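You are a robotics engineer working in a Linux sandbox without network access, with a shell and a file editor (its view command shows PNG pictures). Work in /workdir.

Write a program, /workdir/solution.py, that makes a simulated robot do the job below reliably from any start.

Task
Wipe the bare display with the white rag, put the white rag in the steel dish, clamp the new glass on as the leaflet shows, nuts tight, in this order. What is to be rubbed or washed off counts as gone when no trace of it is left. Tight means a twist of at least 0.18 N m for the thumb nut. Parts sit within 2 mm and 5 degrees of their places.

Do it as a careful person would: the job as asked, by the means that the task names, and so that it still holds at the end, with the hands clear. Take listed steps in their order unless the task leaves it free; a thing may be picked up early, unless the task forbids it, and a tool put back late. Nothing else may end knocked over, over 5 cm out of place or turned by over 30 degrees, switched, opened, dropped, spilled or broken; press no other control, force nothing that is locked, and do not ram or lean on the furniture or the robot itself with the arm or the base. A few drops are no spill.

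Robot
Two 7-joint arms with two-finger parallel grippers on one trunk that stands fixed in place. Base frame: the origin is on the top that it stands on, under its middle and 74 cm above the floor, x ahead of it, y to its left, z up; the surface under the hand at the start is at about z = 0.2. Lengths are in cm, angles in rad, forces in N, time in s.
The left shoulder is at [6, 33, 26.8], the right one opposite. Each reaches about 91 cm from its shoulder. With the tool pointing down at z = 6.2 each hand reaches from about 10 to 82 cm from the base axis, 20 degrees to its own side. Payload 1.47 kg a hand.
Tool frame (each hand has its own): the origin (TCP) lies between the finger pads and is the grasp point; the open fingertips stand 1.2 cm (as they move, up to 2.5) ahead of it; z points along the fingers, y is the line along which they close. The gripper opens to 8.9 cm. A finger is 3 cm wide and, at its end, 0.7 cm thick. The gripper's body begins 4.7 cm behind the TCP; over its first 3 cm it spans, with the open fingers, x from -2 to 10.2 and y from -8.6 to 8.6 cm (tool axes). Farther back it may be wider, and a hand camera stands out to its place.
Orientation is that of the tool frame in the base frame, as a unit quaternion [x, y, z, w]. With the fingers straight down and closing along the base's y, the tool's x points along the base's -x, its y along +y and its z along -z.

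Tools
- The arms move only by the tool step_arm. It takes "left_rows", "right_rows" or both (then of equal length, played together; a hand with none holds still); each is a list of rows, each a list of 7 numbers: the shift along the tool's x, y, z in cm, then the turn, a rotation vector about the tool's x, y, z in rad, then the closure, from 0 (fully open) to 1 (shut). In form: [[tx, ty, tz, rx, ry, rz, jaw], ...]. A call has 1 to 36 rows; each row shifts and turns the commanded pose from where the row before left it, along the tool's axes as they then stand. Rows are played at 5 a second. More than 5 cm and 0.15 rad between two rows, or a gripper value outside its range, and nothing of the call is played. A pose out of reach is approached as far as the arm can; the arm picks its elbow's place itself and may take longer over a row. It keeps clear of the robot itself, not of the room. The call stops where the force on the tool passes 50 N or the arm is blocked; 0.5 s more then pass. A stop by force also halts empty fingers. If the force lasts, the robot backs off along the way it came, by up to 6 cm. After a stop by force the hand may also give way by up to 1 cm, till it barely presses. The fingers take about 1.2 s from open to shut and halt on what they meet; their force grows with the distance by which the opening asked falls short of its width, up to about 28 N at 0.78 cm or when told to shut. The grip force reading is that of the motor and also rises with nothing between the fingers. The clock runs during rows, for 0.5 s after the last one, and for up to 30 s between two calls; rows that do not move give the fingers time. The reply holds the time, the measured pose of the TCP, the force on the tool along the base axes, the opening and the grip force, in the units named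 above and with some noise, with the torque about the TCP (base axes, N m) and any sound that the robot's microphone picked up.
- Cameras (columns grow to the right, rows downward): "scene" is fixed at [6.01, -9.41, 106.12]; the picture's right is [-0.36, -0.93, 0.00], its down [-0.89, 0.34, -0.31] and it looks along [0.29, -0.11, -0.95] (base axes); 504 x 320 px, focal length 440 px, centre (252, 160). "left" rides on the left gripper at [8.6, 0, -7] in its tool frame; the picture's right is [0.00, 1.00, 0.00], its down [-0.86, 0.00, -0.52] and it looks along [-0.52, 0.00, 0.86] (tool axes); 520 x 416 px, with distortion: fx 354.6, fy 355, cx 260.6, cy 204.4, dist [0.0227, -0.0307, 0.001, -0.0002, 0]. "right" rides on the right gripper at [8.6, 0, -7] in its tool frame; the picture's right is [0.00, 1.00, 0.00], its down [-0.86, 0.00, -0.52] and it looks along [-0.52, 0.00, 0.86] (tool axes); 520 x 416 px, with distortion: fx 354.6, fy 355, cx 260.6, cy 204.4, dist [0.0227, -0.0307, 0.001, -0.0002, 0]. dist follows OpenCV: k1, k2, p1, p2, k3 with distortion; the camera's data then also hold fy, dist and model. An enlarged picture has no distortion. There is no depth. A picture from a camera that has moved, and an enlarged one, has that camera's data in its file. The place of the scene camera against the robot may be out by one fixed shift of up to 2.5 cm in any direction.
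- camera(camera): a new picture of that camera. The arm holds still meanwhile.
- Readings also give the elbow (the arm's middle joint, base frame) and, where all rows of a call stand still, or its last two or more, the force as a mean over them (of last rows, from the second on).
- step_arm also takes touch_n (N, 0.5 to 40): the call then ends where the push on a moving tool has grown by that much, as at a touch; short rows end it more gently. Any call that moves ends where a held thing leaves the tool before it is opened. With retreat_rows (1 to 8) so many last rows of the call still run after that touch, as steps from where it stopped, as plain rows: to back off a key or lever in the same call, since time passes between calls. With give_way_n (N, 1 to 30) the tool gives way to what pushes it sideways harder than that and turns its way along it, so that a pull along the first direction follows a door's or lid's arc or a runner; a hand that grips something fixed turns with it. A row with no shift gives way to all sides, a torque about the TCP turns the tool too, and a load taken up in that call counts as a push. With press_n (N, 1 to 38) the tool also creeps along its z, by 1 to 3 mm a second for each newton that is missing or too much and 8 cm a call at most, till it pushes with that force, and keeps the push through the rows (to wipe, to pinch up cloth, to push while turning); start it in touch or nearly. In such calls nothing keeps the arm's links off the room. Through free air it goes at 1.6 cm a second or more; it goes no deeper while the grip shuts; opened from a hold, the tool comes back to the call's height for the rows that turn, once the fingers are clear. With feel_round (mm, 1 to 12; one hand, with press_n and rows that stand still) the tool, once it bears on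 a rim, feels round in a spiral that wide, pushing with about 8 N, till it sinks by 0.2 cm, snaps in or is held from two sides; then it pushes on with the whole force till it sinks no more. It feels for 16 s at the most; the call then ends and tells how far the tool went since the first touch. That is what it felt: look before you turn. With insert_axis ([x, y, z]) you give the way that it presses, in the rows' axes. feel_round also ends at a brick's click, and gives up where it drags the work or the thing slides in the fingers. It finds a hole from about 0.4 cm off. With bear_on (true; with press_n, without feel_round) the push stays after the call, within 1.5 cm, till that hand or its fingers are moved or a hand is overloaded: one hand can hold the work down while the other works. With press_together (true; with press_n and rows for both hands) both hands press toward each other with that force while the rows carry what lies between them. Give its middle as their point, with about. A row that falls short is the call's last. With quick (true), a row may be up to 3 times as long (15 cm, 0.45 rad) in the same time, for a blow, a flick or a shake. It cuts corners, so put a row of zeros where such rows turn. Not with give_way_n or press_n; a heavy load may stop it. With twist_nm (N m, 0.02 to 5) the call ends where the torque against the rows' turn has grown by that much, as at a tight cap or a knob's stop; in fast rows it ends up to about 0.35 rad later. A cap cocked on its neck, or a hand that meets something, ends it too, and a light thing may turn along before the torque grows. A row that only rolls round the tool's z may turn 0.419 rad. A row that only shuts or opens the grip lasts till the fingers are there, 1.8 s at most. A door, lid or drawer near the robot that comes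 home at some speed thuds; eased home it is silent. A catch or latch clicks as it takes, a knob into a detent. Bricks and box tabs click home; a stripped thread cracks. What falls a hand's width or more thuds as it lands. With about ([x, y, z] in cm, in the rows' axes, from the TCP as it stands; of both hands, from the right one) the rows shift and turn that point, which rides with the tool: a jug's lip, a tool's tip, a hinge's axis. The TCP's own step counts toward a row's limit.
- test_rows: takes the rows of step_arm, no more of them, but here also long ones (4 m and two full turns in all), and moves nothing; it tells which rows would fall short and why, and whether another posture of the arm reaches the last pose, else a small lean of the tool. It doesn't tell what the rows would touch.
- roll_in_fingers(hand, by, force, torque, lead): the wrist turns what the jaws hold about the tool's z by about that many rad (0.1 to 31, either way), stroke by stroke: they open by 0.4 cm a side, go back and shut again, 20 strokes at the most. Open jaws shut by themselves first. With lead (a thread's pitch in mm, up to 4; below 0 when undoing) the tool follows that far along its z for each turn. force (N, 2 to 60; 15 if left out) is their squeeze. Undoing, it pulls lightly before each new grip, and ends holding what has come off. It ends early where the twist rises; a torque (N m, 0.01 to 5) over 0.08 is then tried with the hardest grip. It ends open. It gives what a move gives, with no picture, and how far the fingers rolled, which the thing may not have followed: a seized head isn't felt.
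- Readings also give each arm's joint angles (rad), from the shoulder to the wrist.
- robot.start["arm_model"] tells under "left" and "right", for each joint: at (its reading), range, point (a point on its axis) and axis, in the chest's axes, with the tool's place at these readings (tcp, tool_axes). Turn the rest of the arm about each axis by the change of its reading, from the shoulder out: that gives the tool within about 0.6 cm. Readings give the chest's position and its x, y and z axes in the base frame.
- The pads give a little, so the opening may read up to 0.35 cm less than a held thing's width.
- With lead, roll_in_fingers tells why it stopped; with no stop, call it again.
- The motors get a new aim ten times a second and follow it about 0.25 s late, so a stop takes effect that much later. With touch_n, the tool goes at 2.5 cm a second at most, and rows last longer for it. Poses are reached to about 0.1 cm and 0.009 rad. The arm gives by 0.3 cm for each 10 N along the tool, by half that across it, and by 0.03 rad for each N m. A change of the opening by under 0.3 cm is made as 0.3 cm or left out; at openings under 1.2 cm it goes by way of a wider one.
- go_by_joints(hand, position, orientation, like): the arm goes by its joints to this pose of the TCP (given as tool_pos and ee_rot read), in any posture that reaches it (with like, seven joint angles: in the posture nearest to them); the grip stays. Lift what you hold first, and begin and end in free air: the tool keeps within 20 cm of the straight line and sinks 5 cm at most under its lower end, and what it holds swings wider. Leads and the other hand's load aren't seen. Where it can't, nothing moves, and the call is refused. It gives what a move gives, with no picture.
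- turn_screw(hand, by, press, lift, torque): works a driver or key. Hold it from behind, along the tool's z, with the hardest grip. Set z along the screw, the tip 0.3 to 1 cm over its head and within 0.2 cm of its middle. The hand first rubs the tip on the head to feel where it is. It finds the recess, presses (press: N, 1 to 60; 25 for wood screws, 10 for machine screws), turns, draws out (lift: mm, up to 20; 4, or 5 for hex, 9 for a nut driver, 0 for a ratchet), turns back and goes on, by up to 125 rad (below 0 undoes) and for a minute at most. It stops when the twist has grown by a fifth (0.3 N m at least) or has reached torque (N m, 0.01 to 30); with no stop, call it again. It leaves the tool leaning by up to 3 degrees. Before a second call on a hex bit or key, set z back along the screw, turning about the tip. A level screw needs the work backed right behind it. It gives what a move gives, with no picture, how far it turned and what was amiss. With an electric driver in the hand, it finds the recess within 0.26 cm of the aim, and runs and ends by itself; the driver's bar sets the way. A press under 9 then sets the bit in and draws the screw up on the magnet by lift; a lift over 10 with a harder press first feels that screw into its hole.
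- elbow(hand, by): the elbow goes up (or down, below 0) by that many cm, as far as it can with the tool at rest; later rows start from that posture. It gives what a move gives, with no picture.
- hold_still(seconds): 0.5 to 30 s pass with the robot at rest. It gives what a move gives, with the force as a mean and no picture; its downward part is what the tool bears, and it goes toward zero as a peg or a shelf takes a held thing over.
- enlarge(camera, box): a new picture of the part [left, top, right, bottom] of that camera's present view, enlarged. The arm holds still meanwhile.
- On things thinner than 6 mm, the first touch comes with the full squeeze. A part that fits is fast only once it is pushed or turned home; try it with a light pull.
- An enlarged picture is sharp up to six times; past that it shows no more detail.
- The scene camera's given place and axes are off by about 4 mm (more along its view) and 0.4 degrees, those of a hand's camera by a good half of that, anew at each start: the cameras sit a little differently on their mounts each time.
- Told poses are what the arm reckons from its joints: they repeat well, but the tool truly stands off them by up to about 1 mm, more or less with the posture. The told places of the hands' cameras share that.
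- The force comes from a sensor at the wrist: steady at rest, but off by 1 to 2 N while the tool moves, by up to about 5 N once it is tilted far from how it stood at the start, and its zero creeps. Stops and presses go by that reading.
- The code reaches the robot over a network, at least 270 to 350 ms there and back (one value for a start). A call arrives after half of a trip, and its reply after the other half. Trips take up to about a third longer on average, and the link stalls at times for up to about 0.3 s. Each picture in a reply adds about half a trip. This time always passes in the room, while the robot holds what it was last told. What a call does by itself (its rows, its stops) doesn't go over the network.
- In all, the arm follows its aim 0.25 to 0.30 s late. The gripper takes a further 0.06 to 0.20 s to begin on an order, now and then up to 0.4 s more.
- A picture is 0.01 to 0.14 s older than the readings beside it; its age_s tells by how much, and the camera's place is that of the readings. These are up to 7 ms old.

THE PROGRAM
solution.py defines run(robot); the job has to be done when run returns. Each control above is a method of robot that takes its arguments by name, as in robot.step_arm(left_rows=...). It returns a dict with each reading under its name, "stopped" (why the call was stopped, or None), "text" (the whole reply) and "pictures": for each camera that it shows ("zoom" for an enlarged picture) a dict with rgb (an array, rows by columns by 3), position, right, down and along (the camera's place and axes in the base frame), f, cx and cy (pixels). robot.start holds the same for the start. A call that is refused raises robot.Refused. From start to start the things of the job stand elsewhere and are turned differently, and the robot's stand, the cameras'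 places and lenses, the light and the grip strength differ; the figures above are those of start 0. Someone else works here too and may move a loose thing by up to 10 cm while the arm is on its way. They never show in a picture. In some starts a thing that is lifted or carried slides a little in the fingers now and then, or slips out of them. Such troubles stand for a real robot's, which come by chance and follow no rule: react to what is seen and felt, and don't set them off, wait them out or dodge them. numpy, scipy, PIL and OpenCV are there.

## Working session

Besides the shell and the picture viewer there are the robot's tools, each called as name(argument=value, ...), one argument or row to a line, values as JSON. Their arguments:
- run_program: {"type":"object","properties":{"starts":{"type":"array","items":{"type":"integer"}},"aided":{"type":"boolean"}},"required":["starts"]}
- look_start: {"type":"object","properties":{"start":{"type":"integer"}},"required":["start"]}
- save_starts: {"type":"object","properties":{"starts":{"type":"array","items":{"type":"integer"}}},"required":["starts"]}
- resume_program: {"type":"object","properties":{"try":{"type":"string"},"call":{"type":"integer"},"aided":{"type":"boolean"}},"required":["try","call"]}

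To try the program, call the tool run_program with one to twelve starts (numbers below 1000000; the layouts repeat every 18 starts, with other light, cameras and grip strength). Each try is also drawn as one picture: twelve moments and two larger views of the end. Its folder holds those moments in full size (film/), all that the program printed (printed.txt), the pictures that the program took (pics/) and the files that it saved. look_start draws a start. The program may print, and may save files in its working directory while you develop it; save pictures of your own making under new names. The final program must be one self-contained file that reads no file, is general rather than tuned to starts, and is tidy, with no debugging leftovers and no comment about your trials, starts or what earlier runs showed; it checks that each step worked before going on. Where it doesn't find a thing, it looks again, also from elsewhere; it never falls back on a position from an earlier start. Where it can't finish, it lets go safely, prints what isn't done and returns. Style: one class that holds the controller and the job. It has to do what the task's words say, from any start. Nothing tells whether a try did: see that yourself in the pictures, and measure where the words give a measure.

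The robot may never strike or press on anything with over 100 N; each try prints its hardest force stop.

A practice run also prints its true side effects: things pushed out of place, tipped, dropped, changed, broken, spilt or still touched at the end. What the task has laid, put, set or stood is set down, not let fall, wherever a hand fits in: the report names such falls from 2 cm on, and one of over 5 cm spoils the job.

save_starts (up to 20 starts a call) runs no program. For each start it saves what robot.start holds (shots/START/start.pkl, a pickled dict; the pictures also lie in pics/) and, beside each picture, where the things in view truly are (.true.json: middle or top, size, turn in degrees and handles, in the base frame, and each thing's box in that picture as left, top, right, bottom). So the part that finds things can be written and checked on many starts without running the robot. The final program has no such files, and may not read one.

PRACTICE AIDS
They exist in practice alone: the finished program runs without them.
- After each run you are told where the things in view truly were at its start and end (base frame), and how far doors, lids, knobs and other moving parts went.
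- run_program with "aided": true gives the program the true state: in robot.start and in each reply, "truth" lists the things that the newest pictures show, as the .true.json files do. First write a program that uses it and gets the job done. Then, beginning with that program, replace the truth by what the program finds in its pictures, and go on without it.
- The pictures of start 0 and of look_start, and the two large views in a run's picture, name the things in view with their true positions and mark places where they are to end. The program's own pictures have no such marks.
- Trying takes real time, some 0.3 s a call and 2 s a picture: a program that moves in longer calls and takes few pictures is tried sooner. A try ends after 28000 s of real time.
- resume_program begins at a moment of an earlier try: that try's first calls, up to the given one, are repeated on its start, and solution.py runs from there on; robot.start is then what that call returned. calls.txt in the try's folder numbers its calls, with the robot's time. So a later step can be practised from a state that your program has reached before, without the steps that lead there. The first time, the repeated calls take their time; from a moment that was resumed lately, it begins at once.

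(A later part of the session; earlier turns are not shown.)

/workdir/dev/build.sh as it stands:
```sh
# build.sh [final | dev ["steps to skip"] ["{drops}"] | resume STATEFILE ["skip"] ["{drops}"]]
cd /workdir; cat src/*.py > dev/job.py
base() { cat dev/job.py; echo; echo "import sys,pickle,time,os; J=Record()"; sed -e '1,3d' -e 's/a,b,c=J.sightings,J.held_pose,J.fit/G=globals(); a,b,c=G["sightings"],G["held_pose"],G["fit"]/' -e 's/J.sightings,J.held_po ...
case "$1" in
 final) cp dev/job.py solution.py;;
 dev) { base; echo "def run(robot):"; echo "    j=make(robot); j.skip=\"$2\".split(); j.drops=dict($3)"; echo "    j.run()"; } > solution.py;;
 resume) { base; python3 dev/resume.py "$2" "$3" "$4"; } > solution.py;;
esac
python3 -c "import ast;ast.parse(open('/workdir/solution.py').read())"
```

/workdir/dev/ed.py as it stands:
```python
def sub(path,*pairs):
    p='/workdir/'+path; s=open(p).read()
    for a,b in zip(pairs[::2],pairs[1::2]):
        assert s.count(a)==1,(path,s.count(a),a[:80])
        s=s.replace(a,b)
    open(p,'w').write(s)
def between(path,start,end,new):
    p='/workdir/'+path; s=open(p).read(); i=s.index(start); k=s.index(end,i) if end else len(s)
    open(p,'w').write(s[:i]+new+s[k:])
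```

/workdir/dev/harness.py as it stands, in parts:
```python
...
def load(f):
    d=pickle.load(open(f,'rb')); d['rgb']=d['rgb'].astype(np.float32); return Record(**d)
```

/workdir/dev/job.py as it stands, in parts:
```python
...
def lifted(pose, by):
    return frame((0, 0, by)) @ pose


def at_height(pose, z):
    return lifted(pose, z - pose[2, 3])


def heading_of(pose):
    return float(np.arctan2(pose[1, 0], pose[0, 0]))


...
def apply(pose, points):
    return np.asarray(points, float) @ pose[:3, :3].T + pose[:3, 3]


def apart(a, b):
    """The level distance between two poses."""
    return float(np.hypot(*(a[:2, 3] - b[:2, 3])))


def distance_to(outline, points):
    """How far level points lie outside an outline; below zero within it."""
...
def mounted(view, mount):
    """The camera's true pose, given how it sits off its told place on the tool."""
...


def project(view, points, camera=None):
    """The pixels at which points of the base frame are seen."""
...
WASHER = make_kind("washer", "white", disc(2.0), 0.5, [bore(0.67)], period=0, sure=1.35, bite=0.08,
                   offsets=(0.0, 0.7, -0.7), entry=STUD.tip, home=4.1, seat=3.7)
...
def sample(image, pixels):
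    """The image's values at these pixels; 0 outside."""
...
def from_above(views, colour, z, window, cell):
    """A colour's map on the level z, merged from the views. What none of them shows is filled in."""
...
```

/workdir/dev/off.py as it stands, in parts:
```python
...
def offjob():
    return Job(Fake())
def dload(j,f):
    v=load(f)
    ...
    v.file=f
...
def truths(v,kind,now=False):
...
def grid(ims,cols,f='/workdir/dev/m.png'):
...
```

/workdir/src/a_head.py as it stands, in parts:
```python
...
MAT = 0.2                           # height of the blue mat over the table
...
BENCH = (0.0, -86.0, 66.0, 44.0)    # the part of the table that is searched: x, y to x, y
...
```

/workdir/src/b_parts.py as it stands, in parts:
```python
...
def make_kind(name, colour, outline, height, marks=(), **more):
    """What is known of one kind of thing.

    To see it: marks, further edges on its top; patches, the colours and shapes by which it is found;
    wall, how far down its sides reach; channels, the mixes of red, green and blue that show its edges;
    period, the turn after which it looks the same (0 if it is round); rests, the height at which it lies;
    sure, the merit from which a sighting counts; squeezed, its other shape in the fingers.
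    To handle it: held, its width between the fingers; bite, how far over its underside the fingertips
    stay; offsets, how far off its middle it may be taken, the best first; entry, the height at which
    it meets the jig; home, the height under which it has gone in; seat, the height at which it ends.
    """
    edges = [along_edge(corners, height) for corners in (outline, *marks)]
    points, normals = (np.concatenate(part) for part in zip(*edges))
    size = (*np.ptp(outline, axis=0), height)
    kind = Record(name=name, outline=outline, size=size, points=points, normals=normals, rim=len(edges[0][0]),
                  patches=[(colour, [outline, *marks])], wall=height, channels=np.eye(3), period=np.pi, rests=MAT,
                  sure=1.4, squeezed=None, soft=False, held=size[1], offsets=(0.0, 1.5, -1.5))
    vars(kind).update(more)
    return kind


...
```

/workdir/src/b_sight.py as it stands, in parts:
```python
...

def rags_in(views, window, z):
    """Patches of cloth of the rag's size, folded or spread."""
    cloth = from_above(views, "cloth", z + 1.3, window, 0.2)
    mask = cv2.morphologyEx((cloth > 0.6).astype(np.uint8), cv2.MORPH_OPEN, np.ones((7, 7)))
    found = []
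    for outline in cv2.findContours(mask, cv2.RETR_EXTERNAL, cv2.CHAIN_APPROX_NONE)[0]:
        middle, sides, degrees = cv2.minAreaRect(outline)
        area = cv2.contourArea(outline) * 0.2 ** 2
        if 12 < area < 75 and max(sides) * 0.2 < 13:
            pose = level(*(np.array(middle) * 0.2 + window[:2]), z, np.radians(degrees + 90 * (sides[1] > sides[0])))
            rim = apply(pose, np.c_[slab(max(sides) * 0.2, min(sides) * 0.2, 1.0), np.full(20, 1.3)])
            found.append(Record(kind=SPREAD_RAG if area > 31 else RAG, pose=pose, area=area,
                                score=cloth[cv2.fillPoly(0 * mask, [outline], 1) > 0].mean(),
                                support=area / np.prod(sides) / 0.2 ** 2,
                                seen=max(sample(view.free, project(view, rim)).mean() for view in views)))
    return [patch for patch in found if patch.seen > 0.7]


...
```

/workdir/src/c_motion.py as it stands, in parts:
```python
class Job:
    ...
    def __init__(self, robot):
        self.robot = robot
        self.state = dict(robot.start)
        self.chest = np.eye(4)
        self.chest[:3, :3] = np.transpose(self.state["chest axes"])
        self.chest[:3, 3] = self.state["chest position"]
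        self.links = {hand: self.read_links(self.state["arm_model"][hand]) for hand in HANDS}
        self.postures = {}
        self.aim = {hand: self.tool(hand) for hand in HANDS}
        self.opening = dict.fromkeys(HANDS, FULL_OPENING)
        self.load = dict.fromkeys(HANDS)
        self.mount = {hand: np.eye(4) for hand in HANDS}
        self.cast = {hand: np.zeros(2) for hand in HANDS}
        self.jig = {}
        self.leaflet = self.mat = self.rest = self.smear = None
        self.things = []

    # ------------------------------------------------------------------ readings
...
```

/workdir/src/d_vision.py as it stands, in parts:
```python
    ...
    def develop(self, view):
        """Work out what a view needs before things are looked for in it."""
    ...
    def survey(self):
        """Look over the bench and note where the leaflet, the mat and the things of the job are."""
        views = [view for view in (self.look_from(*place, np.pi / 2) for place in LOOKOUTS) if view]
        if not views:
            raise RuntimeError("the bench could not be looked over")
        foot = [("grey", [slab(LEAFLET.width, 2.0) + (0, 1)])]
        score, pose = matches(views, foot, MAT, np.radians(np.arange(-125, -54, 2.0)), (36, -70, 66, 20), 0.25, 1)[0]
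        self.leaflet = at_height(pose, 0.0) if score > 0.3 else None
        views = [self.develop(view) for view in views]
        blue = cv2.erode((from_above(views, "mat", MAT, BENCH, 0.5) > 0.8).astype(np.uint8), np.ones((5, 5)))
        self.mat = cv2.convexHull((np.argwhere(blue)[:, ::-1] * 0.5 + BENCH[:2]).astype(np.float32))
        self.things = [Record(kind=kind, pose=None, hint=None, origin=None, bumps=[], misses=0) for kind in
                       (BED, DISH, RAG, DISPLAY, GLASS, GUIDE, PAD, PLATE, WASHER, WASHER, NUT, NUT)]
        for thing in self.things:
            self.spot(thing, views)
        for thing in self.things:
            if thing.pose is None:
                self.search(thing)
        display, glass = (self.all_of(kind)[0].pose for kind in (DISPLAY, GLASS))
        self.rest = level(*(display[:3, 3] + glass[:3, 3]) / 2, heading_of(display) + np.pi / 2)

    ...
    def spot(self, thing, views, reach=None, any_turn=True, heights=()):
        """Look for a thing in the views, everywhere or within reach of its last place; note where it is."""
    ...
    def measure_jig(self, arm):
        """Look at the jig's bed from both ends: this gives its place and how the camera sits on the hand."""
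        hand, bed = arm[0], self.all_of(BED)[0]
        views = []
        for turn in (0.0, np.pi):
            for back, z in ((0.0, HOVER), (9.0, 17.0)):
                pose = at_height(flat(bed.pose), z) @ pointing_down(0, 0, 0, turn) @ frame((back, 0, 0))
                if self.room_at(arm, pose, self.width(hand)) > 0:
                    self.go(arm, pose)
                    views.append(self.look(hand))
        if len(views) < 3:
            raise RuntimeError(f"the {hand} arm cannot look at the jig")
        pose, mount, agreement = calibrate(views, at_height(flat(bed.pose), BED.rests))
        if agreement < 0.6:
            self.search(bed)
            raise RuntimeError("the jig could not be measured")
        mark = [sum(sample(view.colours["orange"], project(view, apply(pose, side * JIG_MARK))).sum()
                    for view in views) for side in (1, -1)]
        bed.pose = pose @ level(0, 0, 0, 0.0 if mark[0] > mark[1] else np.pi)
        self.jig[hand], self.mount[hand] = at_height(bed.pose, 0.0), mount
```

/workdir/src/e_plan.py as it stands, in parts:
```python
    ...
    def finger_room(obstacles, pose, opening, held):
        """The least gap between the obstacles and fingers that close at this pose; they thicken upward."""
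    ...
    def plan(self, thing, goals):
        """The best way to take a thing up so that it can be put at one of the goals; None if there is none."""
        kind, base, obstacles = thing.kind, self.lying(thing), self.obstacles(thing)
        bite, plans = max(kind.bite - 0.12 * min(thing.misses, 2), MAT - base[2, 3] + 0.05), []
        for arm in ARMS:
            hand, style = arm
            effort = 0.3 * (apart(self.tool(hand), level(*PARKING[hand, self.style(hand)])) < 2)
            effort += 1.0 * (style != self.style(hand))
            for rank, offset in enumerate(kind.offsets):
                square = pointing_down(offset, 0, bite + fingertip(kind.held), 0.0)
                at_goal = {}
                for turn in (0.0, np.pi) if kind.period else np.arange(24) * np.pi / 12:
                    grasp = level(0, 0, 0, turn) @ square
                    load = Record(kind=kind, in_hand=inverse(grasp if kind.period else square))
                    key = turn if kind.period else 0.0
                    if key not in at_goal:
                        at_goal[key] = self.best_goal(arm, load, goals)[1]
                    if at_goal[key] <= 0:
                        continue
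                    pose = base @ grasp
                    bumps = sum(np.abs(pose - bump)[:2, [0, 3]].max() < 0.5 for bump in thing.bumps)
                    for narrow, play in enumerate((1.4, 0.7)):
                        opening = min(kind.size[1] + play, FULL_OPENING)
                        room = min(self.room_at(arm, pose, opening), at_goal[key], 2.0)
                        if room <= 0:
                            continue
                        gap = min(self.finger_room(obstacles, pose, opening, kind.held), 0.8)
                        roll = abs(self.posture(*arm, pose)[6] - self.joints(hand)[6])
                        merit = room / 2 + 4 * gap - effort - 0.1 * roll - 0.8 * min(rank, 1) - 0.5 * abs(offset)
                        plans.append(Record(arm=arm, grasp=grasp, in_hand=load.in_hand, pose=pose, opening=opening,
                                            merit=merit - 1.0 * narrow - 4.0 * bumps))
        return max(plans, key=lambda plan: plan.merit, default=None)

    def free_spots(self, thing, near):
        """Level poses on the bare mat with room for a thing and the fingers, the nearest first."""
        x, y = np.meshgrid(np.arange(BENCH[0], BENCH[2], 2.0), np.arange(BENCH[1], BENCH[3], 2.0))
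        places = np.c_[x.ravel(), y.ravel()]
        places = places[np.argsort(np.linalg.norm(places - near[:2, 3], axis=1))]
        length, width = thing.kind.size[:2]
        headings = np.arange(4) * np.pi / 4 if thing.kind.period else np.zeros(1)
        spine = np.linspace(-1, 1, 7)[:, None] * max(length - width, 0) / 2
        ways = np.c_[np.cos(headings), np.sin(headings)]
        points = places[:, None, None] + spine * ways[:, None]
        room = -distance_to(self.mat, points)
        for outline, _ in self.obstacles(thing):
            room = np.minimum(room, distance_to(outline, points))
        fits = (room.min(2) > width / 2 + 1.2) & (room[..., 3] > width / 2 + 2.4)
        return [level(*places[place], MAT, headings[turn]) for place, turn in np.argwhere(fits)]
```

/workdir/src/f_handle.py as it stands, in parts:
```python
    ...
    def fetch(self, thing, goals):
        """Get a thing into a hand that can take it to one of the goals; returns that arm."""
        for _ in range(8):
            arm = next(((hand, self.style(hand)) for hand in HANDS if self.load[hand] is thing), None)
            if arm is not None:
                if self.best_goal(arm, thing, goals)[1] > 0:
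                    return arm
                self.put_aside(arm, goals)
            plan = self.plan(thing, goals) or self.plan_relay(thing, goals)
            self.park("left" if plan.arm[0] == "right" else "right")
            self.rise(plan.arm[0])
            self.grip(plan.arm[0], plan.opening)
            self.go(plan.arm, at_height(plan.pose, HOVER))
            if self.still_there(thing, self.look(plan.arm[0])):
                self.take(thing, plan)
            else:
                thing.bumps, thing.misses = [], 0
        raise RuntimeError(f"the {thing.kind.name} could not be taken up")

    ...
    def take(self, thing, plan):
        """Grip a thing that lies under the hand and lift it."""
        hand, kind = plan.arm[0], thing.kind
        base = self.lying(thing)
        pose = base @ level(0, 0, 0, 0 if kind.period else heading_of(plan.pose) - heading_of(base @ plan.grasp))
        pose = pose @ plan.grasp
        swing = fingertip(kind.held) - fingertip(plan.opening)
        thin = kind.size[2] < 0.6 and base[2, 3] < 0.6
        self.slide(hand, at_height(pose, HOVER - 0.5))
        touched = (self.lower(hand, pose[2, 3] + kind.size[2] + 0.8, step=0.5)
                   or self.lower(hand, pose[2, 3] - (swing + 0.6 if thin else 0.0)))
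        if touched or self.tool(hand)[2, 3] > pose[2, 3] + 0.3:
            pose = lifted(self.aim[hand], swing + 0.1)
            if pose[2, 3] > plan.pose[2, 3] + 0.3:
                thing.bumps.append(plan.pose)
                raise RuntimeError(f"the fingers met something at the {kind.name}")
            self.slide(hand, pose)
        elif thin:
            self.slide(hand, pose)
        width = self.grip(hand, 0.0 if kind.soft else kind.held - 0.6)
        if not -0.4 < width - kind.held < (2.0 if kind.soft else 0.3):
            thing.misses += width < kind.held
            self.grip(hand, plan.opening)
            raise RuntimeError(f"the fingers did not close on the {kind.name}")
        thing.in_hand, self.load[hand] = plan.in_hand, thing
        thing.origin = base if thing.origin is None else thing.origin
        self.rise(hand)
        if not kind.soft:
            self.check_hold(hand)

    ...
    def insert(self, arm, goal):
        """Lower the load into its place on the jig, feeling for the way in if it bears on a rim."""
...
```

```bash
cd /workdir && cat dev/off.py dev/resume.py; for s in 131 141 177 159; do echo "=== $s"; grep -n -A28 "place_on_jig washer" runs/024_start$s/log.txt | cut -c1-210 | head -60; done
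```

```text
from harness import *
import glob,os
START=pickle.load(open('/workdir/shots/0/start.pkl','rb'))
class Fake:
    start=START
    class Refused(Exception): pass
KINDS={k.name:k for k in (BED,RAG,DISH,GUIDE,DISPLAY,GLASS,PAD,PLATE,WASHER,NUT)}
def offjob():
    return Job(Fake())
def dload(j,f):
    v=load(f)
    if not hasattr(v,'arms'):
        v.arms={h:(pointing_down(0,-200,0,0) if h=='right' else pointing_down(0,200,0,0),np.array([j.links[h].points[0]]+[(0,300,0)]*6,float)) for h in HANDS}
    if hasattr(v,'mount'): j.mount[v.hand]=v.mount; j.leaflet=v.leaflet; j.cast[v.hand]=v.cast
    j.load[v.hand]=Record(kind=KINDS.get(v.load[0],PAD),in_hand=v.load[1]) if v.load else None
    v.file=f
    return j.develop(v)
def truths(v,kind,now=False):
    if kind is BED:
        r=[t for t in v.truth if t['name']=='white rag'][0]['centre']; return [level(round(r[0]-10.9),round(r[1]+6.4),1.4,np.pi/2)]
    return [level(*t['centre'][:2],np.mean(t.get('foot_top_z',[.2,2.1]))-kind.size[2]/2,np.radians(t.get('yaw',0))+(np.pi if kind is GUIDE else 0)) for t in (v.now if now else v.truth) if t['name']==NAMES[kind.name]]
def draw(v,kind,pose,im=None,sc=1):
    if im is None: im=cv2.resize(np.ascontiguousarray(np.clip(v.rgb*1.3,0,255)[...,::-1]).astype(np.uint8),None,fx=sc,fy=sc,interpolation=cv2.INTER_CUBIC)
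    e=find_edges(v,kind,pose,0.05)
    for p,w,o,s in zip(project(v,apply(pose,e.points)),e.weight,e.offset,e.seen):
        cv2.circle(im,tuple(np.round(((p+.5)*sc-.5)*8).astype(int)),8,(0,255,0) if w>0.15 and abs(o)<1.2 else (0,0,255) if s else (255,0,255),-1,cv2.LINE_AA,3)
    return im
def grid(ims,cols,f='/workdir/dev/m.png'):
    ims=list(ims)
    while len(ims)%cols: ims.append(ims[0]*0)
    cv2.imwrite(f,np.vstack([np.hstack(ims[i:i+cols]) for i in range(0,len(ims),cols)]))
RUNS=sorted(glob.glob('/workdir/runs/01[78]_*'))
import sys,pickle,base64,zlib,os,re
f=sys.argv[1]; d=pickle.load(open(f,'rb')); t=d['state']['time']
call=[l.split()[0] for l in open(os.path.dirname(f)+'/calls.txt') if re.match(r'\d+ ',l) and abs(float(l.split()[1])-t)<0.5][-1]
print('resume call',call,'time',t,file=sys.stderr)
print(f'''
def run(robot):
    import base64,zlib
    d=pickle.loads(zlib.decompress(base64.b64decode({base64.b64encode(zlib.compress(open(f,'rb').read()))!r})))
    class R:
        start=dict(d['state'])
        def __getattr__(s,n): return getattr(robot,n)
    j=make(R()); vars(j).update(d); j.first={int(f[-5:-3])}; j.skip={sys.argv[2].split()!r}; j.drops=dict({sys.argv[3]})
    kinds={{k.name:k for k in (BED,RAG,DISH,GUIDE,DISPLAY,GLASS,PAD,PLATE,WASHER,NUT)}}
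    for t in j.things: t.kind=kinds[t.kind.name]
    j.run()
''')
=== 131
82:[ 362.3| 1034] == place_on_jig washer #10
83-[ 370.5| 1047]   spot 46 washer 1.0 True (35.76 -64.89 0.17 0.0° t0.1) 0.97+0.92/1.00 0.06+0.00/1.00  TRUE [35.7, -64.8] [0.0, 0.5] y-153.0 t0
84-[ 370.5| 1047]   take ('right', 'folded') (35.59 -64.82 2.77 15.0° t0.0) open 3.4 merit 4.19
85-[ 377.9| 1056]   lower to 2.12 touch 2.70 
86-[ 380.5| 1060]   grip 1.37 0.1 (35.81 -64.94 3.03 15.1° t0.1) [0.0, 0.4, 3.0]
87-[ 382.1| 1063]   grip 3.44 0.1 (35.81 -64.87 2.82 15.1° t0.2) [0.3, 0.6, 0.3]
88-Mishap: the fingers did not close on the washer.
89-[ 388.9| 1075]   spot 47 washer 1.0 True (35.57 -64.16 0.15 0.0° t0.1) 0.97+0.88/1.00 0.08+0.00/1.00  TRUE [35.5, -64.0] [0.0, 0.5] y-150.0 t0
90-[ 388.9| 1075]   take ('right', 'folded') (35.76 -64.89 2.74 15.0° t0.0) open 3.4 merit 4.20
91-[ 396.4| 1083]   lower to 2.09 touch 2.68 
92-[ 399.1| 1087]   grip 1.37 0.1 (35.63 -64.19 3.02 15.1° t0.0) [0.2, 0.3, 3.4]
93-[ 400.6| 1090]   grip 3.44 0.0 (35.55 -64.16 2.83 15.1° t0.0) [0.2, 0.5, 0.2]
94-Mishap: the fingers did not close on the washer.
95-[ 407.5| 1103]   spot 48 washer 1.0 True (35.42 -64.11 0.14 0.0° t0.0) 0.97+0.90/1.00 0.06+0.00/1.00  TRUE [35.4, -64.0] [0.0, 0.5] y-151.0 t0
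96-[ 407.5| 1103]   take ('right', 'folded') (35.57 -64.16 2.74 15.0° t0.0) open 3.4 merit 4.20
97-[ 415.0| 1111]   lower to 2.09 touch 2.66 
98-[ 417.6| 1115]   grip 1.29 0.4 (35.43 -64.15 3.02 14.9° t0.1) [-0.3, 0.9, 3.9]
99-[ 419.0| 1117]   grip 3.4 0.0 (35.46 -64.08 2.80 14.9° t0.1) [0.2, 0.4, 0.4]
100-Mishap: the fingers did not close on the washer.
101-[ 425.9| 1128]   spot 49 washer 1.0 True (35.26 -64.05 0.12 0.0° t0.0) 0.97+0.90/1.00 0.06+0.00/1.00  TRUE [35.2, -63.9] [0.0, 0.5] y-157.0 t0
102-[ 425.9| 1128]   take ('right', 'folded') (35.42 -64.11 2.74 15.0° t0.0) open 3.4 merit 4.20
103-[ 433.2| 1136]   lower to 2.09 touch 2.66 
104-[ 435.8| 1139]   grip 1.37 0.0 (35.31 -64.10 3.03 14.9° t0.2) [0.1, 0.2, 3.0]
105-[ 437.3| 1142]   grip 3.37 0.1 (35.25 -64.05 2.84 14.9° t0.1) [0.2, 0.3, 0.1]
106-Mishap: the fingers did not close on the washer.
107-[ 444.3| 1153]   spot 50 washer 1.0 True (35.34 -64.09 0.10 0.0° t0.1) 0.97+0.90/1.00 0.06+0.00/1.00  TRUE [35.3, -64.0] [0.0, 0.5] y-157.0 t0
108-[ 444.3| 1153]   take ('right', 'folded') (35.26 -64.05 2.74 15.0° t0.0) open 3.4 merit 4.20
109-[ 451.8| 1161]   lower to 2.09 touch 2.67 
110-[ 454.6| 1164]   grip 1.37 0.0 (35.32 -64.13 3.03 14.9° t0.2) [0.0, 0.4, 2.8]
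=== 141
90:[ 380.9| 1076] == place_on_jig washer #10
91-[ 388.8| 1088]   spot 47 washer 1.0 True (27.69 -63.47 0.17 -0.0° t0.2) 0.95+0.88/1.00 0.15+0.00/0.92  TRUE [27.6, -63.5] [-0.1, 0.8] y55.0 t8
92-[ 388.8| 1088]   take ('right', 'folded') (27.82 -63.30 2.77 -165.0° t0.0) open 3.4 merit 4.20
93-[ 396.1| 1096]   lower to 2.12 touch 2.68 
94-[ 398.6| 1099]   grip 1.47 2.7 (27.70 -63.52 3.05 -164.9° t0.1) [-0.5, 1.4, 4.6]
95-[ 400.7| 1101]   grip 3.36 0.1 (27.72 -63.52 3.06 -164.9° t0.1) [-0.1, -0.2, 0.0]
96-Mishap: the fingers did not close on the washer.
97-[ 407.4| 1112]   spot 48 washer 1.0 True (27.79 -63.86 0.16 0.0° t0.1) 0.94+0.85/1.00 0.14+0.02/0.85  TRUE [27.7, -63.9] [0.0, 0.8] y49.0 t6
98-[ 407.4| 1112]   take ('right', 'folded') (27.69 -63.47 2.74 -165.0° t0.0) open 3.4 merit 4.20
99-[ 414.5| 1119]   lower to 2.09 touch 2.65 
100-[ 417.0| 1122]   grip 1.34 0.1 (27.83 -63.88 3.00 -164.9° t0.0) [-0.5, 0.6, 4.1]
101-[ 418.9| 1124]   grip 3.36 0.1 (27.83 -63.88 3.00 -164.9° t0.1) [0.1, 0.0, 0.1]
102-Mishap: the fingers did not close on the washer.
103-[ 425.5| 1133]   spot 49 washer 1.0 True (27.97 -64.60 0.13 0.0° t0.1) 0.92+0.81/1.00 0.13+0.07/0.94  TRUE [28.0, -64.6] [0.0, 0.5] y46.0 t0
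104-[ 425.5| 1133]   take ('right', 'folded') (27.79 -63.86 2.74 -165.0° t0.0) open 3.4 merit 4.20
105-[ 432.7| 1140]   lower to 2.09 touch 2.66 
106-[ 435.4| 1143]   grip 1.41 0.4 (28.00 -64.66 3.03 -164.9° t0.1) [-0.4, 0.4, 3.3]
107-[ 436.9| 1145]   grip 3.39 0.0 (28.00 -64.65 2.81 -164.9° t0.1) [0.1, 0.3, -0.4]
108-Mishap: the fingers did not close on the washer.
109-[ 443.0| 1153]   spot 50 washer 1.0 True (27.83 -64.08 0.12 0.0° t0.1) 0.96+0.75/1.00 0.14+0.08/1.00  TRUE [27.8, -64.1] [0.0, 0.5] y43.0 t0
110-[ 443.0| 1154]   take ('right', 'folded') (27.97 -64.60 2.74 -165.0° t0.0) open 3.4 merit 4.20
111-[ 450.3| 1161]   lower to 2.09 touch 2.66 
112-[ 452.7| 1164]   grip 1.41 0.1 (27.84 -64.12 3.02 -164.8° t0.0) [-0.4, 0.5, 3.4]
113-[ 454.2| 1167]   grip 3.39 0.1 (27.83 -64.13 2.80 -164.8° t0.0) [0.0, 0.0, 0.2]
114-Mishap: the fingers did not close on the washer.
115-[ 460.9| 1177]   spot 51 washer 1.0 True (27.51 -64.00 0.11 0.0° t0.1) 0.95+0.77/1.00 0.13+0.06/1.00  TRUE [27.5, -64.0] [0.0, 0.5] y32.0 t0
116-[ 460.9| 1177]   take ('right', 'folded') (27.83 -64.08 2.74 -165.0° t0.0) open 3.4 merit 4.20
117-[ 468.2| 1184]   lower to 2.09 touch 2.68 
118-[ 470.9| 1187]   grip 1.44 0.2 (27.52 -64.05 3.00 -164.8° t0.1) [-0.6, 0.5, 4.2]
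=== 177
83:[ 375.6| 1150] == place_on_jig washer #10
84-[ 383.5| 1161]   spot 45 washer 1.0 True (27.61 -63.72 0.18 0.0° t0.2) 0.96+0.94/1.00 0.12+0.08/1.00  TRUE [27.6, -63.5] [-0.1, 0.8] y55.0 t8
85-[ 383.5| 1161]   take ('right', 'folded') (27.98 -64.32 2.77 -165.0° t0.0) open 3.4 merit 4.20
86-[ 391.0| 1168]   lower to 2.12 touch 2.58 
87-[ 393.7| 1172]   grip 1.48 3.4 (27.60 -63.79 2.93 -164.8° t0.3) [-0.7, 1.1, 4.1]
88-[ 395.6| 1174]   grip 3.35 0.0 (27.61 -63.78 2.95 -164.8° t0.3) [-0.2, 0.2, 0.1]
89-Mishap: the fingers did not close on the washer.
90-[ 402.5| 1185]   spot 46 washer 1.0 True (27.67 -64.12 0.17 -0.0° t0.2) 0.94+0.94/1.00 0.13+0.02/0.94  TRUE [27.7, -63.9] [0.0, 0.8] y52.0 t6
91-[ 402.5| 1185]   take ('right', 'folded') (27.61 -63.72 2.74 -165.0° t0.0) open 3.4 merit 4.20
92-[ 410.0| 1193]   lower to 2.09 touch 2.55 
93-[ 412.7| 1196]   grip 1.48 4.2 (27.75 -64.13 2.94 -165.1° t0.2) [-0.2, 1.9, 6.1]
94-[ 414.7| 1198]   grip 3.35 0.0 (27.75 -64.13 2.92 -165.2° t0.1) [-0.1, 0.3, 0.2]
95-Mishap: the fingers did not close on the washer.
96-[ 421.6| 1208]   spot 47 washer 1.0 True (27.73 -64.43 0.12 0.0° t0.2) 0.94+0.83/1.00 0.13+0.04/0.98  TRUE [27.8, -64.2] [0.0, 0.5] y47.0 t0
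97-[ 421.6| 1208]   take ('right', 'folded') (27.67 -64.12 2.74 -165.0° t0.0) open 3.4 merit 4.20
98-[ 429.1| 1215]   lower to 2.09 touch 2.58 
99-[ 432.3| 1220]    STOPPED step_arm stopped in row 1 (right hand): the held thing left the tool; the commanded pose is now the measured one
100-[ 432.3| 1220]   grip 1.29 0.3 (27.72 -64.50 2.90 -165.2° t0.1) [-0.2, 0.1, 0.9]
101-[ 433.9| 1222]   grip 3.35 0.1 (27.72 -64.50 2.90 -165.2° t0.1) [-0.2, 0.1, 0.3]
102-Mishap: the fingers did not close on the washer.
103-[ 440.6| 1232]   spot 48 washer 1.0 True (27.68 -64.26 0.08 0.0° t0.1) 0.95+0.83/1.00 0.13+0.04/1.00  TRUE [27.7, -64.0] [0.0, 0.5] y45.0 t0
104-[ 440.6| 1232]   take ('right', 'folded') (27.73 -64.43 2.74 -165.0° t0.0) open 3.4 merit 4.20
105-[ 448.2| 1241]   lower to 2.09 touch 2.57 
106-[ 450.9| 1245]   grip 1.44 1.6 (27.73 -64.40 2.93 -165.2° t0.3) [-0.5, -1.0, 4.9]
107-[ 452.8| 1247]   grip 3.35 0.1 (27.75 -64.43 2.95 -165.2° t0.1) [-0.3, 0.4, -0.1]
108-Mishap: the fingers did not close on the washer.
109-[ 459.6| 1258]   spot 49 washer 1.0 True (27.68 -64.28 0.05 0.0° t0.1) 0.94+0.79/1.00 0.12+0.04/1.00  TRUE [27.7, -64.0] [0.0, 0.5] y44.0 t0
110-[ 459.6| 1258]   take ('right', 'folded') (27.68 -64.26 2.74 -165.0° t0.0) open 3.4 merit 4.20
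111-[ 467.2| 1266]   lower to 2.09 touch 2.56 
=== 159
80:[ 373.5| 1068] == place_on_jig washer #10
81-[ 381.6| 1079]   spot 44 washer 1.0 True (27.59 -63.55 0.18 0.0° t0.2) 0.95+0.90/1.00 0.15+0.04/0.96  TRUE [27.6, -63.5] [-0.1, 0.8] y55.0 t8
82-[ 381.6| 1079]   take ('right', 'folded') (27.82 -63.37 2.77 -165.0° t0.0) open 3.4 merit 4.19
83-[ 389.4| 1087]   lower to 2.12 touch 2.64 
84-[ 392.9| 1092]    STOPPED step_arm stopped in row 1 (right hand): the held thing left the tool; the commanded pose is now the measured one
85-[ 392.9| 1092]   grip 1.39 0.3 (27.58 -63.59 3.00 -165.2° t0.2) [0.7, 0.1, 1.2]
86-[ 394.4| 1094]   grip 3.4 0.1 (27.57 -63.59 2.99 -165.2° t0.2) [0.2, -0.2, 0.1]
87-Mishap: the fingers did not close on the washer.
88-[ 401.1| 1104]   spot 45 washer 1.0 True (28.01 -65.07 0.14 0.0° t0.1) 0.90+0.79/1.00 0.13+0.00/0.90  TRUE [28.1, -65.0] [0.0, 0.5] y50.0 t0
89-[ 404.8| 1110]   spot 46 washer 1.0 True (28.03 -65.06 0.11 0.0° t0.1) 0.91+0.79/1.00 0.13+0.08/1.00  TRUE [28.1, -65.0] [0.0, 0.5] y50.0 t0
90-[ 404.8| 1110]   take ('right', 'folded') (28.01 -65.07 2.77 -165.0° t0.0) open 3.4 merit 4.20
91-[ 412.5| 1117]   lower to 2.12 touch 2.63 
92-[ 415.9| 1122]   grip 1.45 0.0 (28.05 -65.19 2.98 -165.2° t0.3) [0.0, -0.5, 4.2]
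93-[ 417.8| 1124]   grip 3.43 0.0 (28.06 -65.17 2.99 -165.2° t0.2) [0.3, 0.3, 0.1]
94-Mishap: the fingers did not close on the washer.
95-[ 424.5| 1133]   spot 47 washer 1.0 True (28.08 -65.15 0.09 0.0° t0.1) 0.91+0.79/1.00 0.11+0.08/1.00  TRUE [28.1, -65.1] [0.0, 0.5] y50.0 t0
96-[ 424.5| 1133]   take ('right', 'folded') (28.03 -65.06 2.74 -165.0° t0.0) open 3.4 merit 4.20
97-[ 432.1| 1140]   lower to 2.09 touch 2.64 
98-[ 435.5| 1144]   grip 1.96 15.9 (28.09 -65.18 2.77 -165.2° t0.2) [0.4, 0.0, 0.5]
99-[ 437.6| 1148]    LOST in step_arm stopped in row 4 (right hand): the held thing left the tool; the commanded pose is now the measured one [[28.02, 47.97, 21.97], [28.09, -65.12, 9.78]] [5.97, 0.0]
100-Mishap: the washer slipped out of the fingers.
101-[ 441.3| 1154]   spot 48 washer 1.0 True (29.75 -62.02 0.20 0.0° t0.0) 0.67+0.85/0.71 0.14+0.10/1.00  TRUE [29.7, -62.0] [0.2, 0.7] y83.0 t0
102-[ 445.1| 1161]   spot 49 washer 1.0 True (29.74 -62.00 0.21 -0.0° t0.1) 0.98+0.90/1.00 0.11+0.21/0.40  TRUE [29.7, -62.0] [0.2, 0.7] y83.0 t0
103-[ 445.1| 1161]   take ('right', 'folded') (29.75 -62.02 2.77 -165.0° t0.0) open 3.4 merit 4.19
104-[ 452.8| 1169]   lower to 2.12 touch 2.65 
105-[ 456.2| 1173]   grip 1.84 16.8 (29.78 -61.99 2.86 -165.1° t0.2) [0.3, -0.2, 0.2]
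106-[ 457.9| 1178]   hold 50 (0.10 0.09 -0.04 0.0° t0.7) 0.88/1.00 at (29.64 -62.11 7.23 -165.1° t0.6) TRUE [29.7, -62.0] [7.2, 7.7] y83.0 t0
107-[ 465.1| 1194]   hold 51 (-0.16 -0.09 0.01 0.0° t0.3) 0.85/1.00 at (28.04 -29.85 6.25 89.7° t0.3) TRUE [28.0, -29.7] [6.2, 6.7] y-22.0 t0
108-[ 470.8| 1202]   lower to 5.76 touch 6.38 part 3.78
--
110:[ 473.6| 1208] == place_on_jig washer #11
111-[ 478.3| 1216]   spot 53 washer 1.0 True (40.54 -31.80 0.19 -0.0° t0.1) 0.91+0.90/1.00 0.00+0.00/1.00  TRUE [40.6, -31.7] [0.2, 0.7] y1.0 t0
112-[ 478.3| 1216]   take ('right', 'folded') (40.82 -31.69 2.77 90.0° t0.0) open 3.4 merit 4.19
113-[ 485.8| 1224]   lower to 2.12 touch 2.66 
114-[ 488.9| 1229]   grip 2.01 24.3 (40.49 -31.80 2.84 90.0° t0.2) [0.4, -0.2, 0.4]
115-[ 490.6| 1234]   hold 54 (0.03 0.01 -0.05 0.0° t0.2) 0.96/1.00 at (40.52 -31.78 7.15 89.8° t0.3) TRUE [40.5, -31.6] [7.1, 7.6] y1.0 t0
116-[ 494.8| 1241]   hold 55 (0.00 0.02 0.00 -0.0° t0.4) 0.83/1.00 at (28.05 -10.55 6.25 89.8° t0.5) TRUE [28.1, -10.4] [6.2, 6.7] y1.0 t0
117-[ 500.4| 1250]   lower to 5.77 touch 6.36 part 3.74
118-[ 503.2| 1257]   sits 56 True (0.02 0.01 0.05 -0.0° t0.2) 0.92/1.00 TRUE [28.0, -10.4] [3.7, 4.2] y1.0 t0
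119-[ 503.2| 1257] == place_on_jig nut #12
120-[ 508.8| 1266]   spot 57 nut 1.0 True (47.63 -3.01 0.31 -0.0° t0.1) 0.97+0.98/1.00 0.04+0.12/1.00  TRUE [47.6, -2.9] [0.2, 1.6] y118.0 t0
121-[ 508.8| 1266]   take ('right', 'folded') (47.43 -2.96 2.98 90.0° t0.0) open 4.1 merit 4.19
122-[ 518.5| 1278]   grip 2.6 21.7 (47.66 -2.98 3.03 89.8° t0.2) [0.4, -0.2, 0.4]
123-[ 520.2| 1284]   hold 58 (-0.09 -0.02 -0.04 0.0° t0.3) 0.92/1.00 at (47.62 -3.13 7.01 89.8° t0.4) TRUE [47.6, -3.0] [7.0, 8.4] y111.0 t0
124-[ 526.0| 1298]   hold 59 (-0.02 0.07 0.01 -0.0° t0.8) 0.92/1.00 at (27.90 -29.74 6.21 89.8° t0.6) TRUE [27.9, -29.6] [6.1, 7.6] y111.0 t1
125-[ 530.5| 1307]   lower to 7.11 touch 7.69 part 4.89
126-[ 533.4| 1312]   sits 60 True (0.00 -0.04 0.12 0.0° t0.3) 0.98/1.00 TRUE [28.0, -29.6] [4.8, 6.2] y111.0 t0
127-[ 533.4| 1312] == place_on_jig nut #13
128-[ 546.1| 1329]   spot 61 nut 1.0 True (53.41 0.37 0.32 -0.0° t0.1) 0.97+0.94/1.00 0.03+0.10/1.00  TRUE [53.4, 0.3] [0.2, 1.6] y134.0 t0
129-[ 546.1| 1329]   take ('left', 'upright') (53.14 0.25 2.98 -90.0° t0.0) open 4.1 merit 3.75
130-[ 557.0| 1341]   grip 2.81 26.8 (53.42 0.33 3.00 -90.2° t0.2) [0.3, -0.9, 0.4]
131-[ 558.8| 1346]   hold 62 (-0.06 0.06 0.07 -0.0° t0.5) 1.00/1.00 at (53.43 0.41 7.10 -90.2° t0.6) TRUE [53.4, 0.3] [7.0, 8.4] y134.0 t0
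132-[ 566.0| 1359]   hold 63 (0.15 -0.04 0.02 0.0° t0.9) 1.00/1.00 at (28.06 -10.24 6.22 89.8° t0.9) TRUE [28.0, -10.3] [6.1, 7.5] y-46.0 t1
133-[ 569.7| 1364]   lower to 6.99 touch 8.50 part 5.81
134-[ 577.3| 1379]    STOPPED step_arm stopped in row 3 (left hand): it sank and bears again, or is held from two sides; the commanded pose is now the measured one
135-[ 577.3| 1379]    FELT {'the left tool went since the first touch': [-0.02, 0.07, -0.1]}
136-[ 580.0| 1386]   sits 64 True (0.02 0.04 0.13 -0.0° t0.4) 1.00/1.00 TRUE [28.0, -10.4] [4.8, 6.2] y-46.0 t0
137-[ 580.0| 1386] == turn_nut nut #14
138-[ 657.9| 1501]    roll right 31.0 18.151 7 None (28.02 -29.68 7.21 -50.8° t0.9)
```

```bash
cd /workdir && cat > dev/m1.py <<'EOF'
from off import *
j=offjob(); ims=[]
for run,n in (('131',46),('131',48),('141',47),('141',49),('159',45),('177',47)):
    f=glob.glob(f'/workdir/runs/024_start{run}/v{n:03d}_*')[0]; v=dload(j,f)
    w=min(truths(v,WASHER,True),key=lambda p:apart(p,v.tool)); c=w[:2,3]
    win=(*(c-5),*(c+5)); cell=0.025
    x,y=np.meshgrid(np.arange(win[0],win[2],cell)[:400],np.arange(win[1],win[3],cell)[:400])
    pts=np.stack([x,y,0*x+MAT],-1); px=project(v,pts)
    im=np.clip(sample(v.rgb,px)*1.2,0,255).astype(np.uint8)[...,::-1].copy()
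    m=from_above([v],'mat',MAT,win,cell)[:400,:400]
    im2=cv2.cvtColor((m*255).astype(np.uint8),cv2.COLOR_GRAY2BGR)
    for s in(-1,1):
        q=apply(v.tool,[(a,s*b,0) for a,b in((-1.5,1.7),(1.5,1.7),(1.5,2.4),(-1.5,2.4))])[:,:2]
        for i in (im,im2): cv2.polylines(i,[((q-win[:2])/cell).astype(np.int32)],True,(0,0,255))
    ims.append(np.vstack([im,im2])[::2,::2] if 0 else cv2.resize(np.vstack([im,im2]),None,fx=.7,fy=.7))
grid(ims,6)
d=pickle.load(open('/workdir/runs/024_start131/state10.st','rb')); print(d['mat'].reshape(-1,2).tolist())
d=pickle.load(open('/workdir/runs/024_start141/state10.st','rb')); print(d['mat'].reshape(-1,2).tolist())
EOF
cd dev && python3 m1.py
```

```text
[[65.5, 24.0], [22.5, 22.0], [21.5, 21.0], [21.0, -59.0], [21.0, -60.5], [21.5, -61.5], [22.0, -62.0], [65.5, -62.0]]
[[65.5, 23.5], [65.0, 23.5], [21.5, 22.0], [21.0, 21.5], [21.0, -7.5], [21.5, -61.0], [22.0, -61.5], [65.5, -61.5]]
```

View /workdir/dev/m.png

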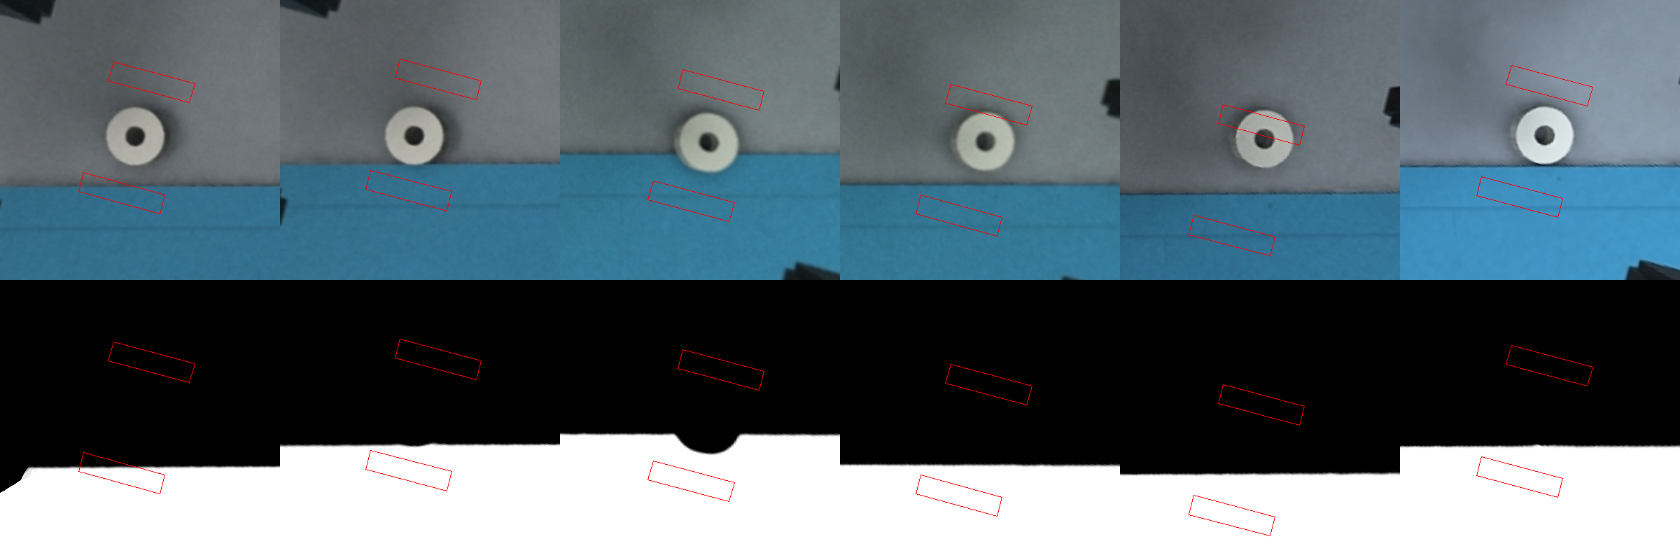

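```bash
cd /workdir && cat dev/ed.py && cat > dev/e1.py <<'EOF'
import sys; sys.path.insert(0,'/workdir/dev')
from ed import *
sub('/workdir/src/d_vision.py',
'''        blue = cv2.erode((from_above(views, "mat", MAT, BENCH, 0.5) > 0.8).astype(np.uint8), np.ones((5, 5)))
        self.mat = cv2.convexHull((np.argwhere(blue)[:, ::-1] * 0.5 + BENCH[:2]).astype(np.float32))
''','''        blue = (from_above(views, "mat", MAT, BENCH, 0.25) > 0.6).astype(np.uint8)
        cells = np.argwhere(cv2.morphologyEx(blue, cv2.MORPH_OPEN, np.ones((11, 11))))
        self.mat = cv2.convexHull((cells[:, ::-1] * 0.25 + BENCH[:2]).astype(np.float32))
''')
sub('/workdir/src/e_plan.py',
'''        bite, plans = max(kind.bite - 0.12 * min(thing.misses, 2), MAT - base[2, 3] + 0.05), []
''','''        bite, plans = max(kind.bite - 0.12 * min(thing.misses, 2), MAT - base[2, 3] + 0.05), []
        # Beside the mat, fingers that stand on its edge would get little hold of a thin thing.
        step = [(self.mat, base[2, 3] + bite)] if kind.thin and distance_to(self.mat, base[:2, 3]) > -0.3 else []
''',
'''                    bumps = sum(np.abs(pose - bump)[:2, [0, 3]].max() < 0.5 for bump in thing.bumps)
''','''                    failed = sum(apart(grasp, other) < 0.5 and abs(np.sin(turn - heading_of(other))) < 0.4
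                                 for other in thing.failed)
''',
'''                        roll = abs(''','''                        gap += 0.6 * min(self.finger_room(step, pose, opening, kind.held) - 0.5, 0.0)
                        roll = abs(''',
'4.0 * bumps','4.0 * failed',
'room = -distance_to(self.mat, points)','room = -distance_to(self.mat, points) - 1.0')
sub('/workdir/src/f_handle.py',
'thing.bumps, thing.misses = [], 0','thing.failed, thing.misses = [], 0',
'thin = kind.size[2] < 0.6 and base[2, 3] < 0.6','thin = kind.thin and base[2, 3] < 0.6',
'pose = lifted(self.aim[hand], swing + 0.1)','pose = lifted(self.aim[hand], swing + (-0.05 if thin else 0.1))',
'thing.bumps.append(plan.pose)','thing.failed.append(plan.grasp)',
'''            thing.misses += width < kind.held
''','''            thing.failed.append(plan.grasp)
            thing.misses += width < kind.held
''')
sub('/workdir/src/d_vision.py','bumps=[]','failed=[]')
sub('/workdir/src/b_parts.py','sure=1.4, squeezed=None, soft=False, held','sure=1.4, squeezed=None, soft=False, thin=height < 0.6, held')
EOF
python3 dev/e1.py && grep -rn bumps src dev/*.py | grep -v "^dev/job\|e1.py"; sh dev/build.sh && cat > dev/m2.py <<'EOF'
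from off import *
# recompute the mat from the survey views, patch state files
for run in sorted(glob.glob('/workdir/runs/024_*')):
    j=offjob(); st=pickle.load(open(run+'/state10.st','rb'))
    vs=[dload(j,f) for f in sorted(glob.glob(run+'/v00[1-4]_*'))]; j.leaflet=st['leaflet']; vs=[j.develop(v) for v in vs]
    blue = (from_above(vs, "mat", MAT, BENCH, 0.25) > 0.6).astype(np.uint8)
    cells = np.argwhere(cv2.morphologyEx(blue, cv2.MORPH_OPEN, np.ones((11, 11))))
    mat = cv2.convexHull((cells[:, ::-1] * 0.25 + BENCH[:2]).astype(np.float32))
    print(run[-3:],len(mat),distance_to(mat,np.array([(25,-63),(35,-63),(50,-63),(20,-50),(20,0),(20,15),(30,23),(45,23.)])))
    for f in glob.glob(run+'/state*.st'):
        d=pickle.load(open(f,'rb')); 
        if d['mat'] is not None: d['mat']=mat
        for t in d['things']:
            if hasattr(t,'bumps'): del t.bumps
            t.failed=[]
        pickle.dump(d,open(f,'wb'))
EOF
cd dev && python3 m2.py
```

```text
def sub(path,*pairs):
    p='/workdir/'+path; s=open(p).read()
    for a,b in zip(pairs[::2],pairs[1::2]):
        assert s.count(a)==1,(path,s.count(a),a[:80])
        s=s.replace(a,b)
    open(p,'w').write(s)
def between(path,start,end,new):
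    p='/workdir/'+path; s=open(p).read(); i=s.index(start); k=s.index(end,i) if end else len(s)
    open(p,'w').write(s[:i]+new+s[k:])
128 10 [ 0.5   0.5   0.56  0.74  0.65  0.72  0.01 -0.43]
131 9 [-0.   -0.   -0.    0.    0.3   0.43 -0.25 -0.69]
132 9 [ -4.75  -4.75  -4.75  -4.57  -5.25  -4.76  -3.54 -11.75]
133 12 [ 5.06  4.75  4.78  0.25 -0.25 -0.25 -4.77 -5.2 ]
134 10 [-0.08 -0.25 -0.25 -0.19  0.11  0.21 -0.02 -0.45]
138 9 [ 5.5   5.5   5.55  0.25  0.25  0.25 -5.27 -6.13]
141 10 [ 0.25  0.25  0.25  0.39  0.    0.   -0.33 -0.84]
142 10 [ 4.96  4.88  4.76  0.01  0.17  0.21 -5.31 -5.83]
145 9 [ 0.75  0.75  0.75  0.14 -0.25 -0.25  0.    0.  ]
151 11 [ 5.77  5.5   5.5   0.49  0.25  0.25 -4.82 -5.33]
159 10 [ 0.22  0.15  0.04  0.33  0.25  0.25 -0.02 -0.45]
177 10 [-0.75 -0.75 -0.75  0.44  0.25  0.25  0.18 -0.34]Traceback (most recent call last):
  File "/workdir/dev/e1.py", line 3, in <module>
    sub('/workdir/src/d_vision.py',
    ~~~^^^^^^^^^^^^^^^^^^^^^^^^^^^^
    '''        blue = cv2.erode((from_above(views, "mat", MAT, BENCH, 0.5) > 0.8).astype(np.uint8), np.ones((5, 5)))
    ^^^^^^^^^^^^^^^^^^^^^^^^^^^^^^^^^^^^^^^^^^^^^^^^^^^^^^^^^^^^^^^^^^^^^^^^^^^^^^^^^^^^^^^^^^^^^^^^^^^^^^^^^^^^^^^^
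    ...<3 lines>...
            self.mat = cv2.convexHull((cells[:, ::-1] * 0.25 + BENCH[:2]).astype(np.float32))
            ^^^^^^^^^^^^^^^^^^^^^^^^^^^^^^^^^^^^^^^^^^^^^^^^^^^^^^^^^^^^^^^^^^^^^^^^^^^^^^^^^
    ''')
    ^^^^
  File "/workdir/dev/ed.py", line 2, in sub
    p='/workdir/'+path; s=open(p).read()
                          ~~~~^^^
FileNotFoundError: [Errno 2] No such file or directory: '/workdir//workdir/src/d_vision.py'
```

```bash
cd /workdir && sed -i "s#'/workdir/src/#'src/#" dev/e1.py && python3 dev/e1.py && cat > dev/e2.py <<'EOF'
import sys; sys.path.insert(0,'/workdir/dev')
from ed import *
between('src/d_vision.py','        views = [self.develop(view) for view in views]\n','        self.things = [Record','''        self.overview = [self.develop(view) for view in views]
''')
sub('src/d_vision.py','''            self.spot(thing, views)
''','''            self.spot(thing, self.overview)
''',
'''        self.jig[hand], self.mount[hand] = at_height(bed.pose, 0.0), mount
''','''        self.jig[hand], self.mount[hand] = at_height(bed.pose, 0.0), mount
        for view in self.overview:
            view.camera = mounted(view, self.mount[view.hand])
        self.mat = mat_in(self.overview)
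''')
sub('src/c_motion.py','        self.things = []\n','        self.overview, self.things = [], []\n')
sub('src/b_sight.py','''def rags_in(''','''def mat_in(views):
    """The outline of the mat."""
    blue = (from_above(views, "mat", MAT, BENCH, 0.25) > 0.6).astype(np.uint8)
    cells = np.argwhere(cv2.morphologyEx(blue, cv2.MORPH_OPEN, np.ones((11, 11))))
    if not len(cells):
        raise RuntimeError("the mat was not found")
    return cv2.convexHull((cells[:, ::-1] * 0.25 + BENCH[:2]).astype(np.float32))


def rags_in(''')
EOF
python3 dev/e2.py; grep -rn bumps src; sh dev/build.sh && cat > dev/m2.py <<'EOF'
from off import *
for run in sorted(glob.glob('/workdir/runs/024_*')):
    j=offjob(); st=pickle.load(open(run+'/state10.st','rb'))
    vs=[dload(j,f) for f in sorted(glob.glob(run+'/v00[1-4]_*'))]; j.leaflet=st['leaflet']; j.mount=st['mount']; vs=[j.develop(v) for v in vs]
    mat=mat_in(vs); o=np.round(st['jig']['right'][1,3]+20)
    print(run[-3:],len(mat),distance_to(mat,np.array([(25,-63+o),(35,-63+o),(50,-63+o),(20,-50),(20,0),(20,15),(30,23+o),(45,23.+o)])))
    for f in glob.glob(run+'/state*.st'):
        d=pickle.load(open(f,'rb')); 
        if d['mat'] is not None: d['mat']=mat
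        pickle.dump(d,open(f,'wb'))
EOF
cd dev && python3 m2.py
```

```text
128 9 [ 0.25  0.25  0.31  0.49  0.25  0.25 -0.07 -0.58]
131 9 [-0.   -0.   -0.    0.25  0.25  0.25 -0.05 -0.47]
132 10 [ -0.16  -0.33  -0.59  -4.58  -4.75  -4.66  -7.8  -16.24]
133 9 [ 1.1   0.25  0.25  0.25  0.25  0.25 -0.02 -0.45]
134 10 [ 0.25  0.25  0.25  0.19  0.    0.    0.04 -0.31]
138 9 [  0.25   0.25   0.3   -1.46 -13.58 -17.22  -8.89  -5.99]
141 11 [ 0.25  0.25  0.25  0.21  0.06  0.01  0.04 -0.3 ]
142 9 [ 0.25  0.25  0.25  0.22  0.    0.   -0.23 -1.  ]
145 9 [-0.   -0.   -0.    0.    0.    0.   -0.02 -0.45]
151 10 [ 1.35  0.25  0.25  0.25  0.25  0.25 -0.23 -1.  ]
159 9 [ 0.14 -0.   -0.    0.25  0.25  0.25  0.04 -0.31]
177 9 [-0.5  -0.5  -0.5   0.25  0.25  0.25  0.2   0.11]
```

```bash
cd /workdir && cat > dev/m3.py <<'EOF'
from off import *
ims=[]
for s in (132,138,177,133,151,131):
    run=f'/workdir/runs/024_start{s}'
    j=offjob(); st=pickle.load(open(run+'/state10.st','rb'))
    vs=[dload(j,f) for f in sorted(glob.glob(run+'/v00[1-4]_*'))]; j.leaflet=st['leaflet']; j.mount=st['mount']; vs=[j.develop(v) for v in vs]
    m=from_above(vs,'mat',MAT,BENCH,0.25); im=cv2.cvtColor((m*255).astype(np.uint8),cv2.COLOR_GRAY2BGR)
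    cv2.polylines(im,[((mat_in(vs)-BENCH[:2])*4).astype(np.int32)],True,(0,0,255)); ims.append(im)
grid(ims,6)
EOF
cd dev && python3 m3.py
```

```text
(no output)
```

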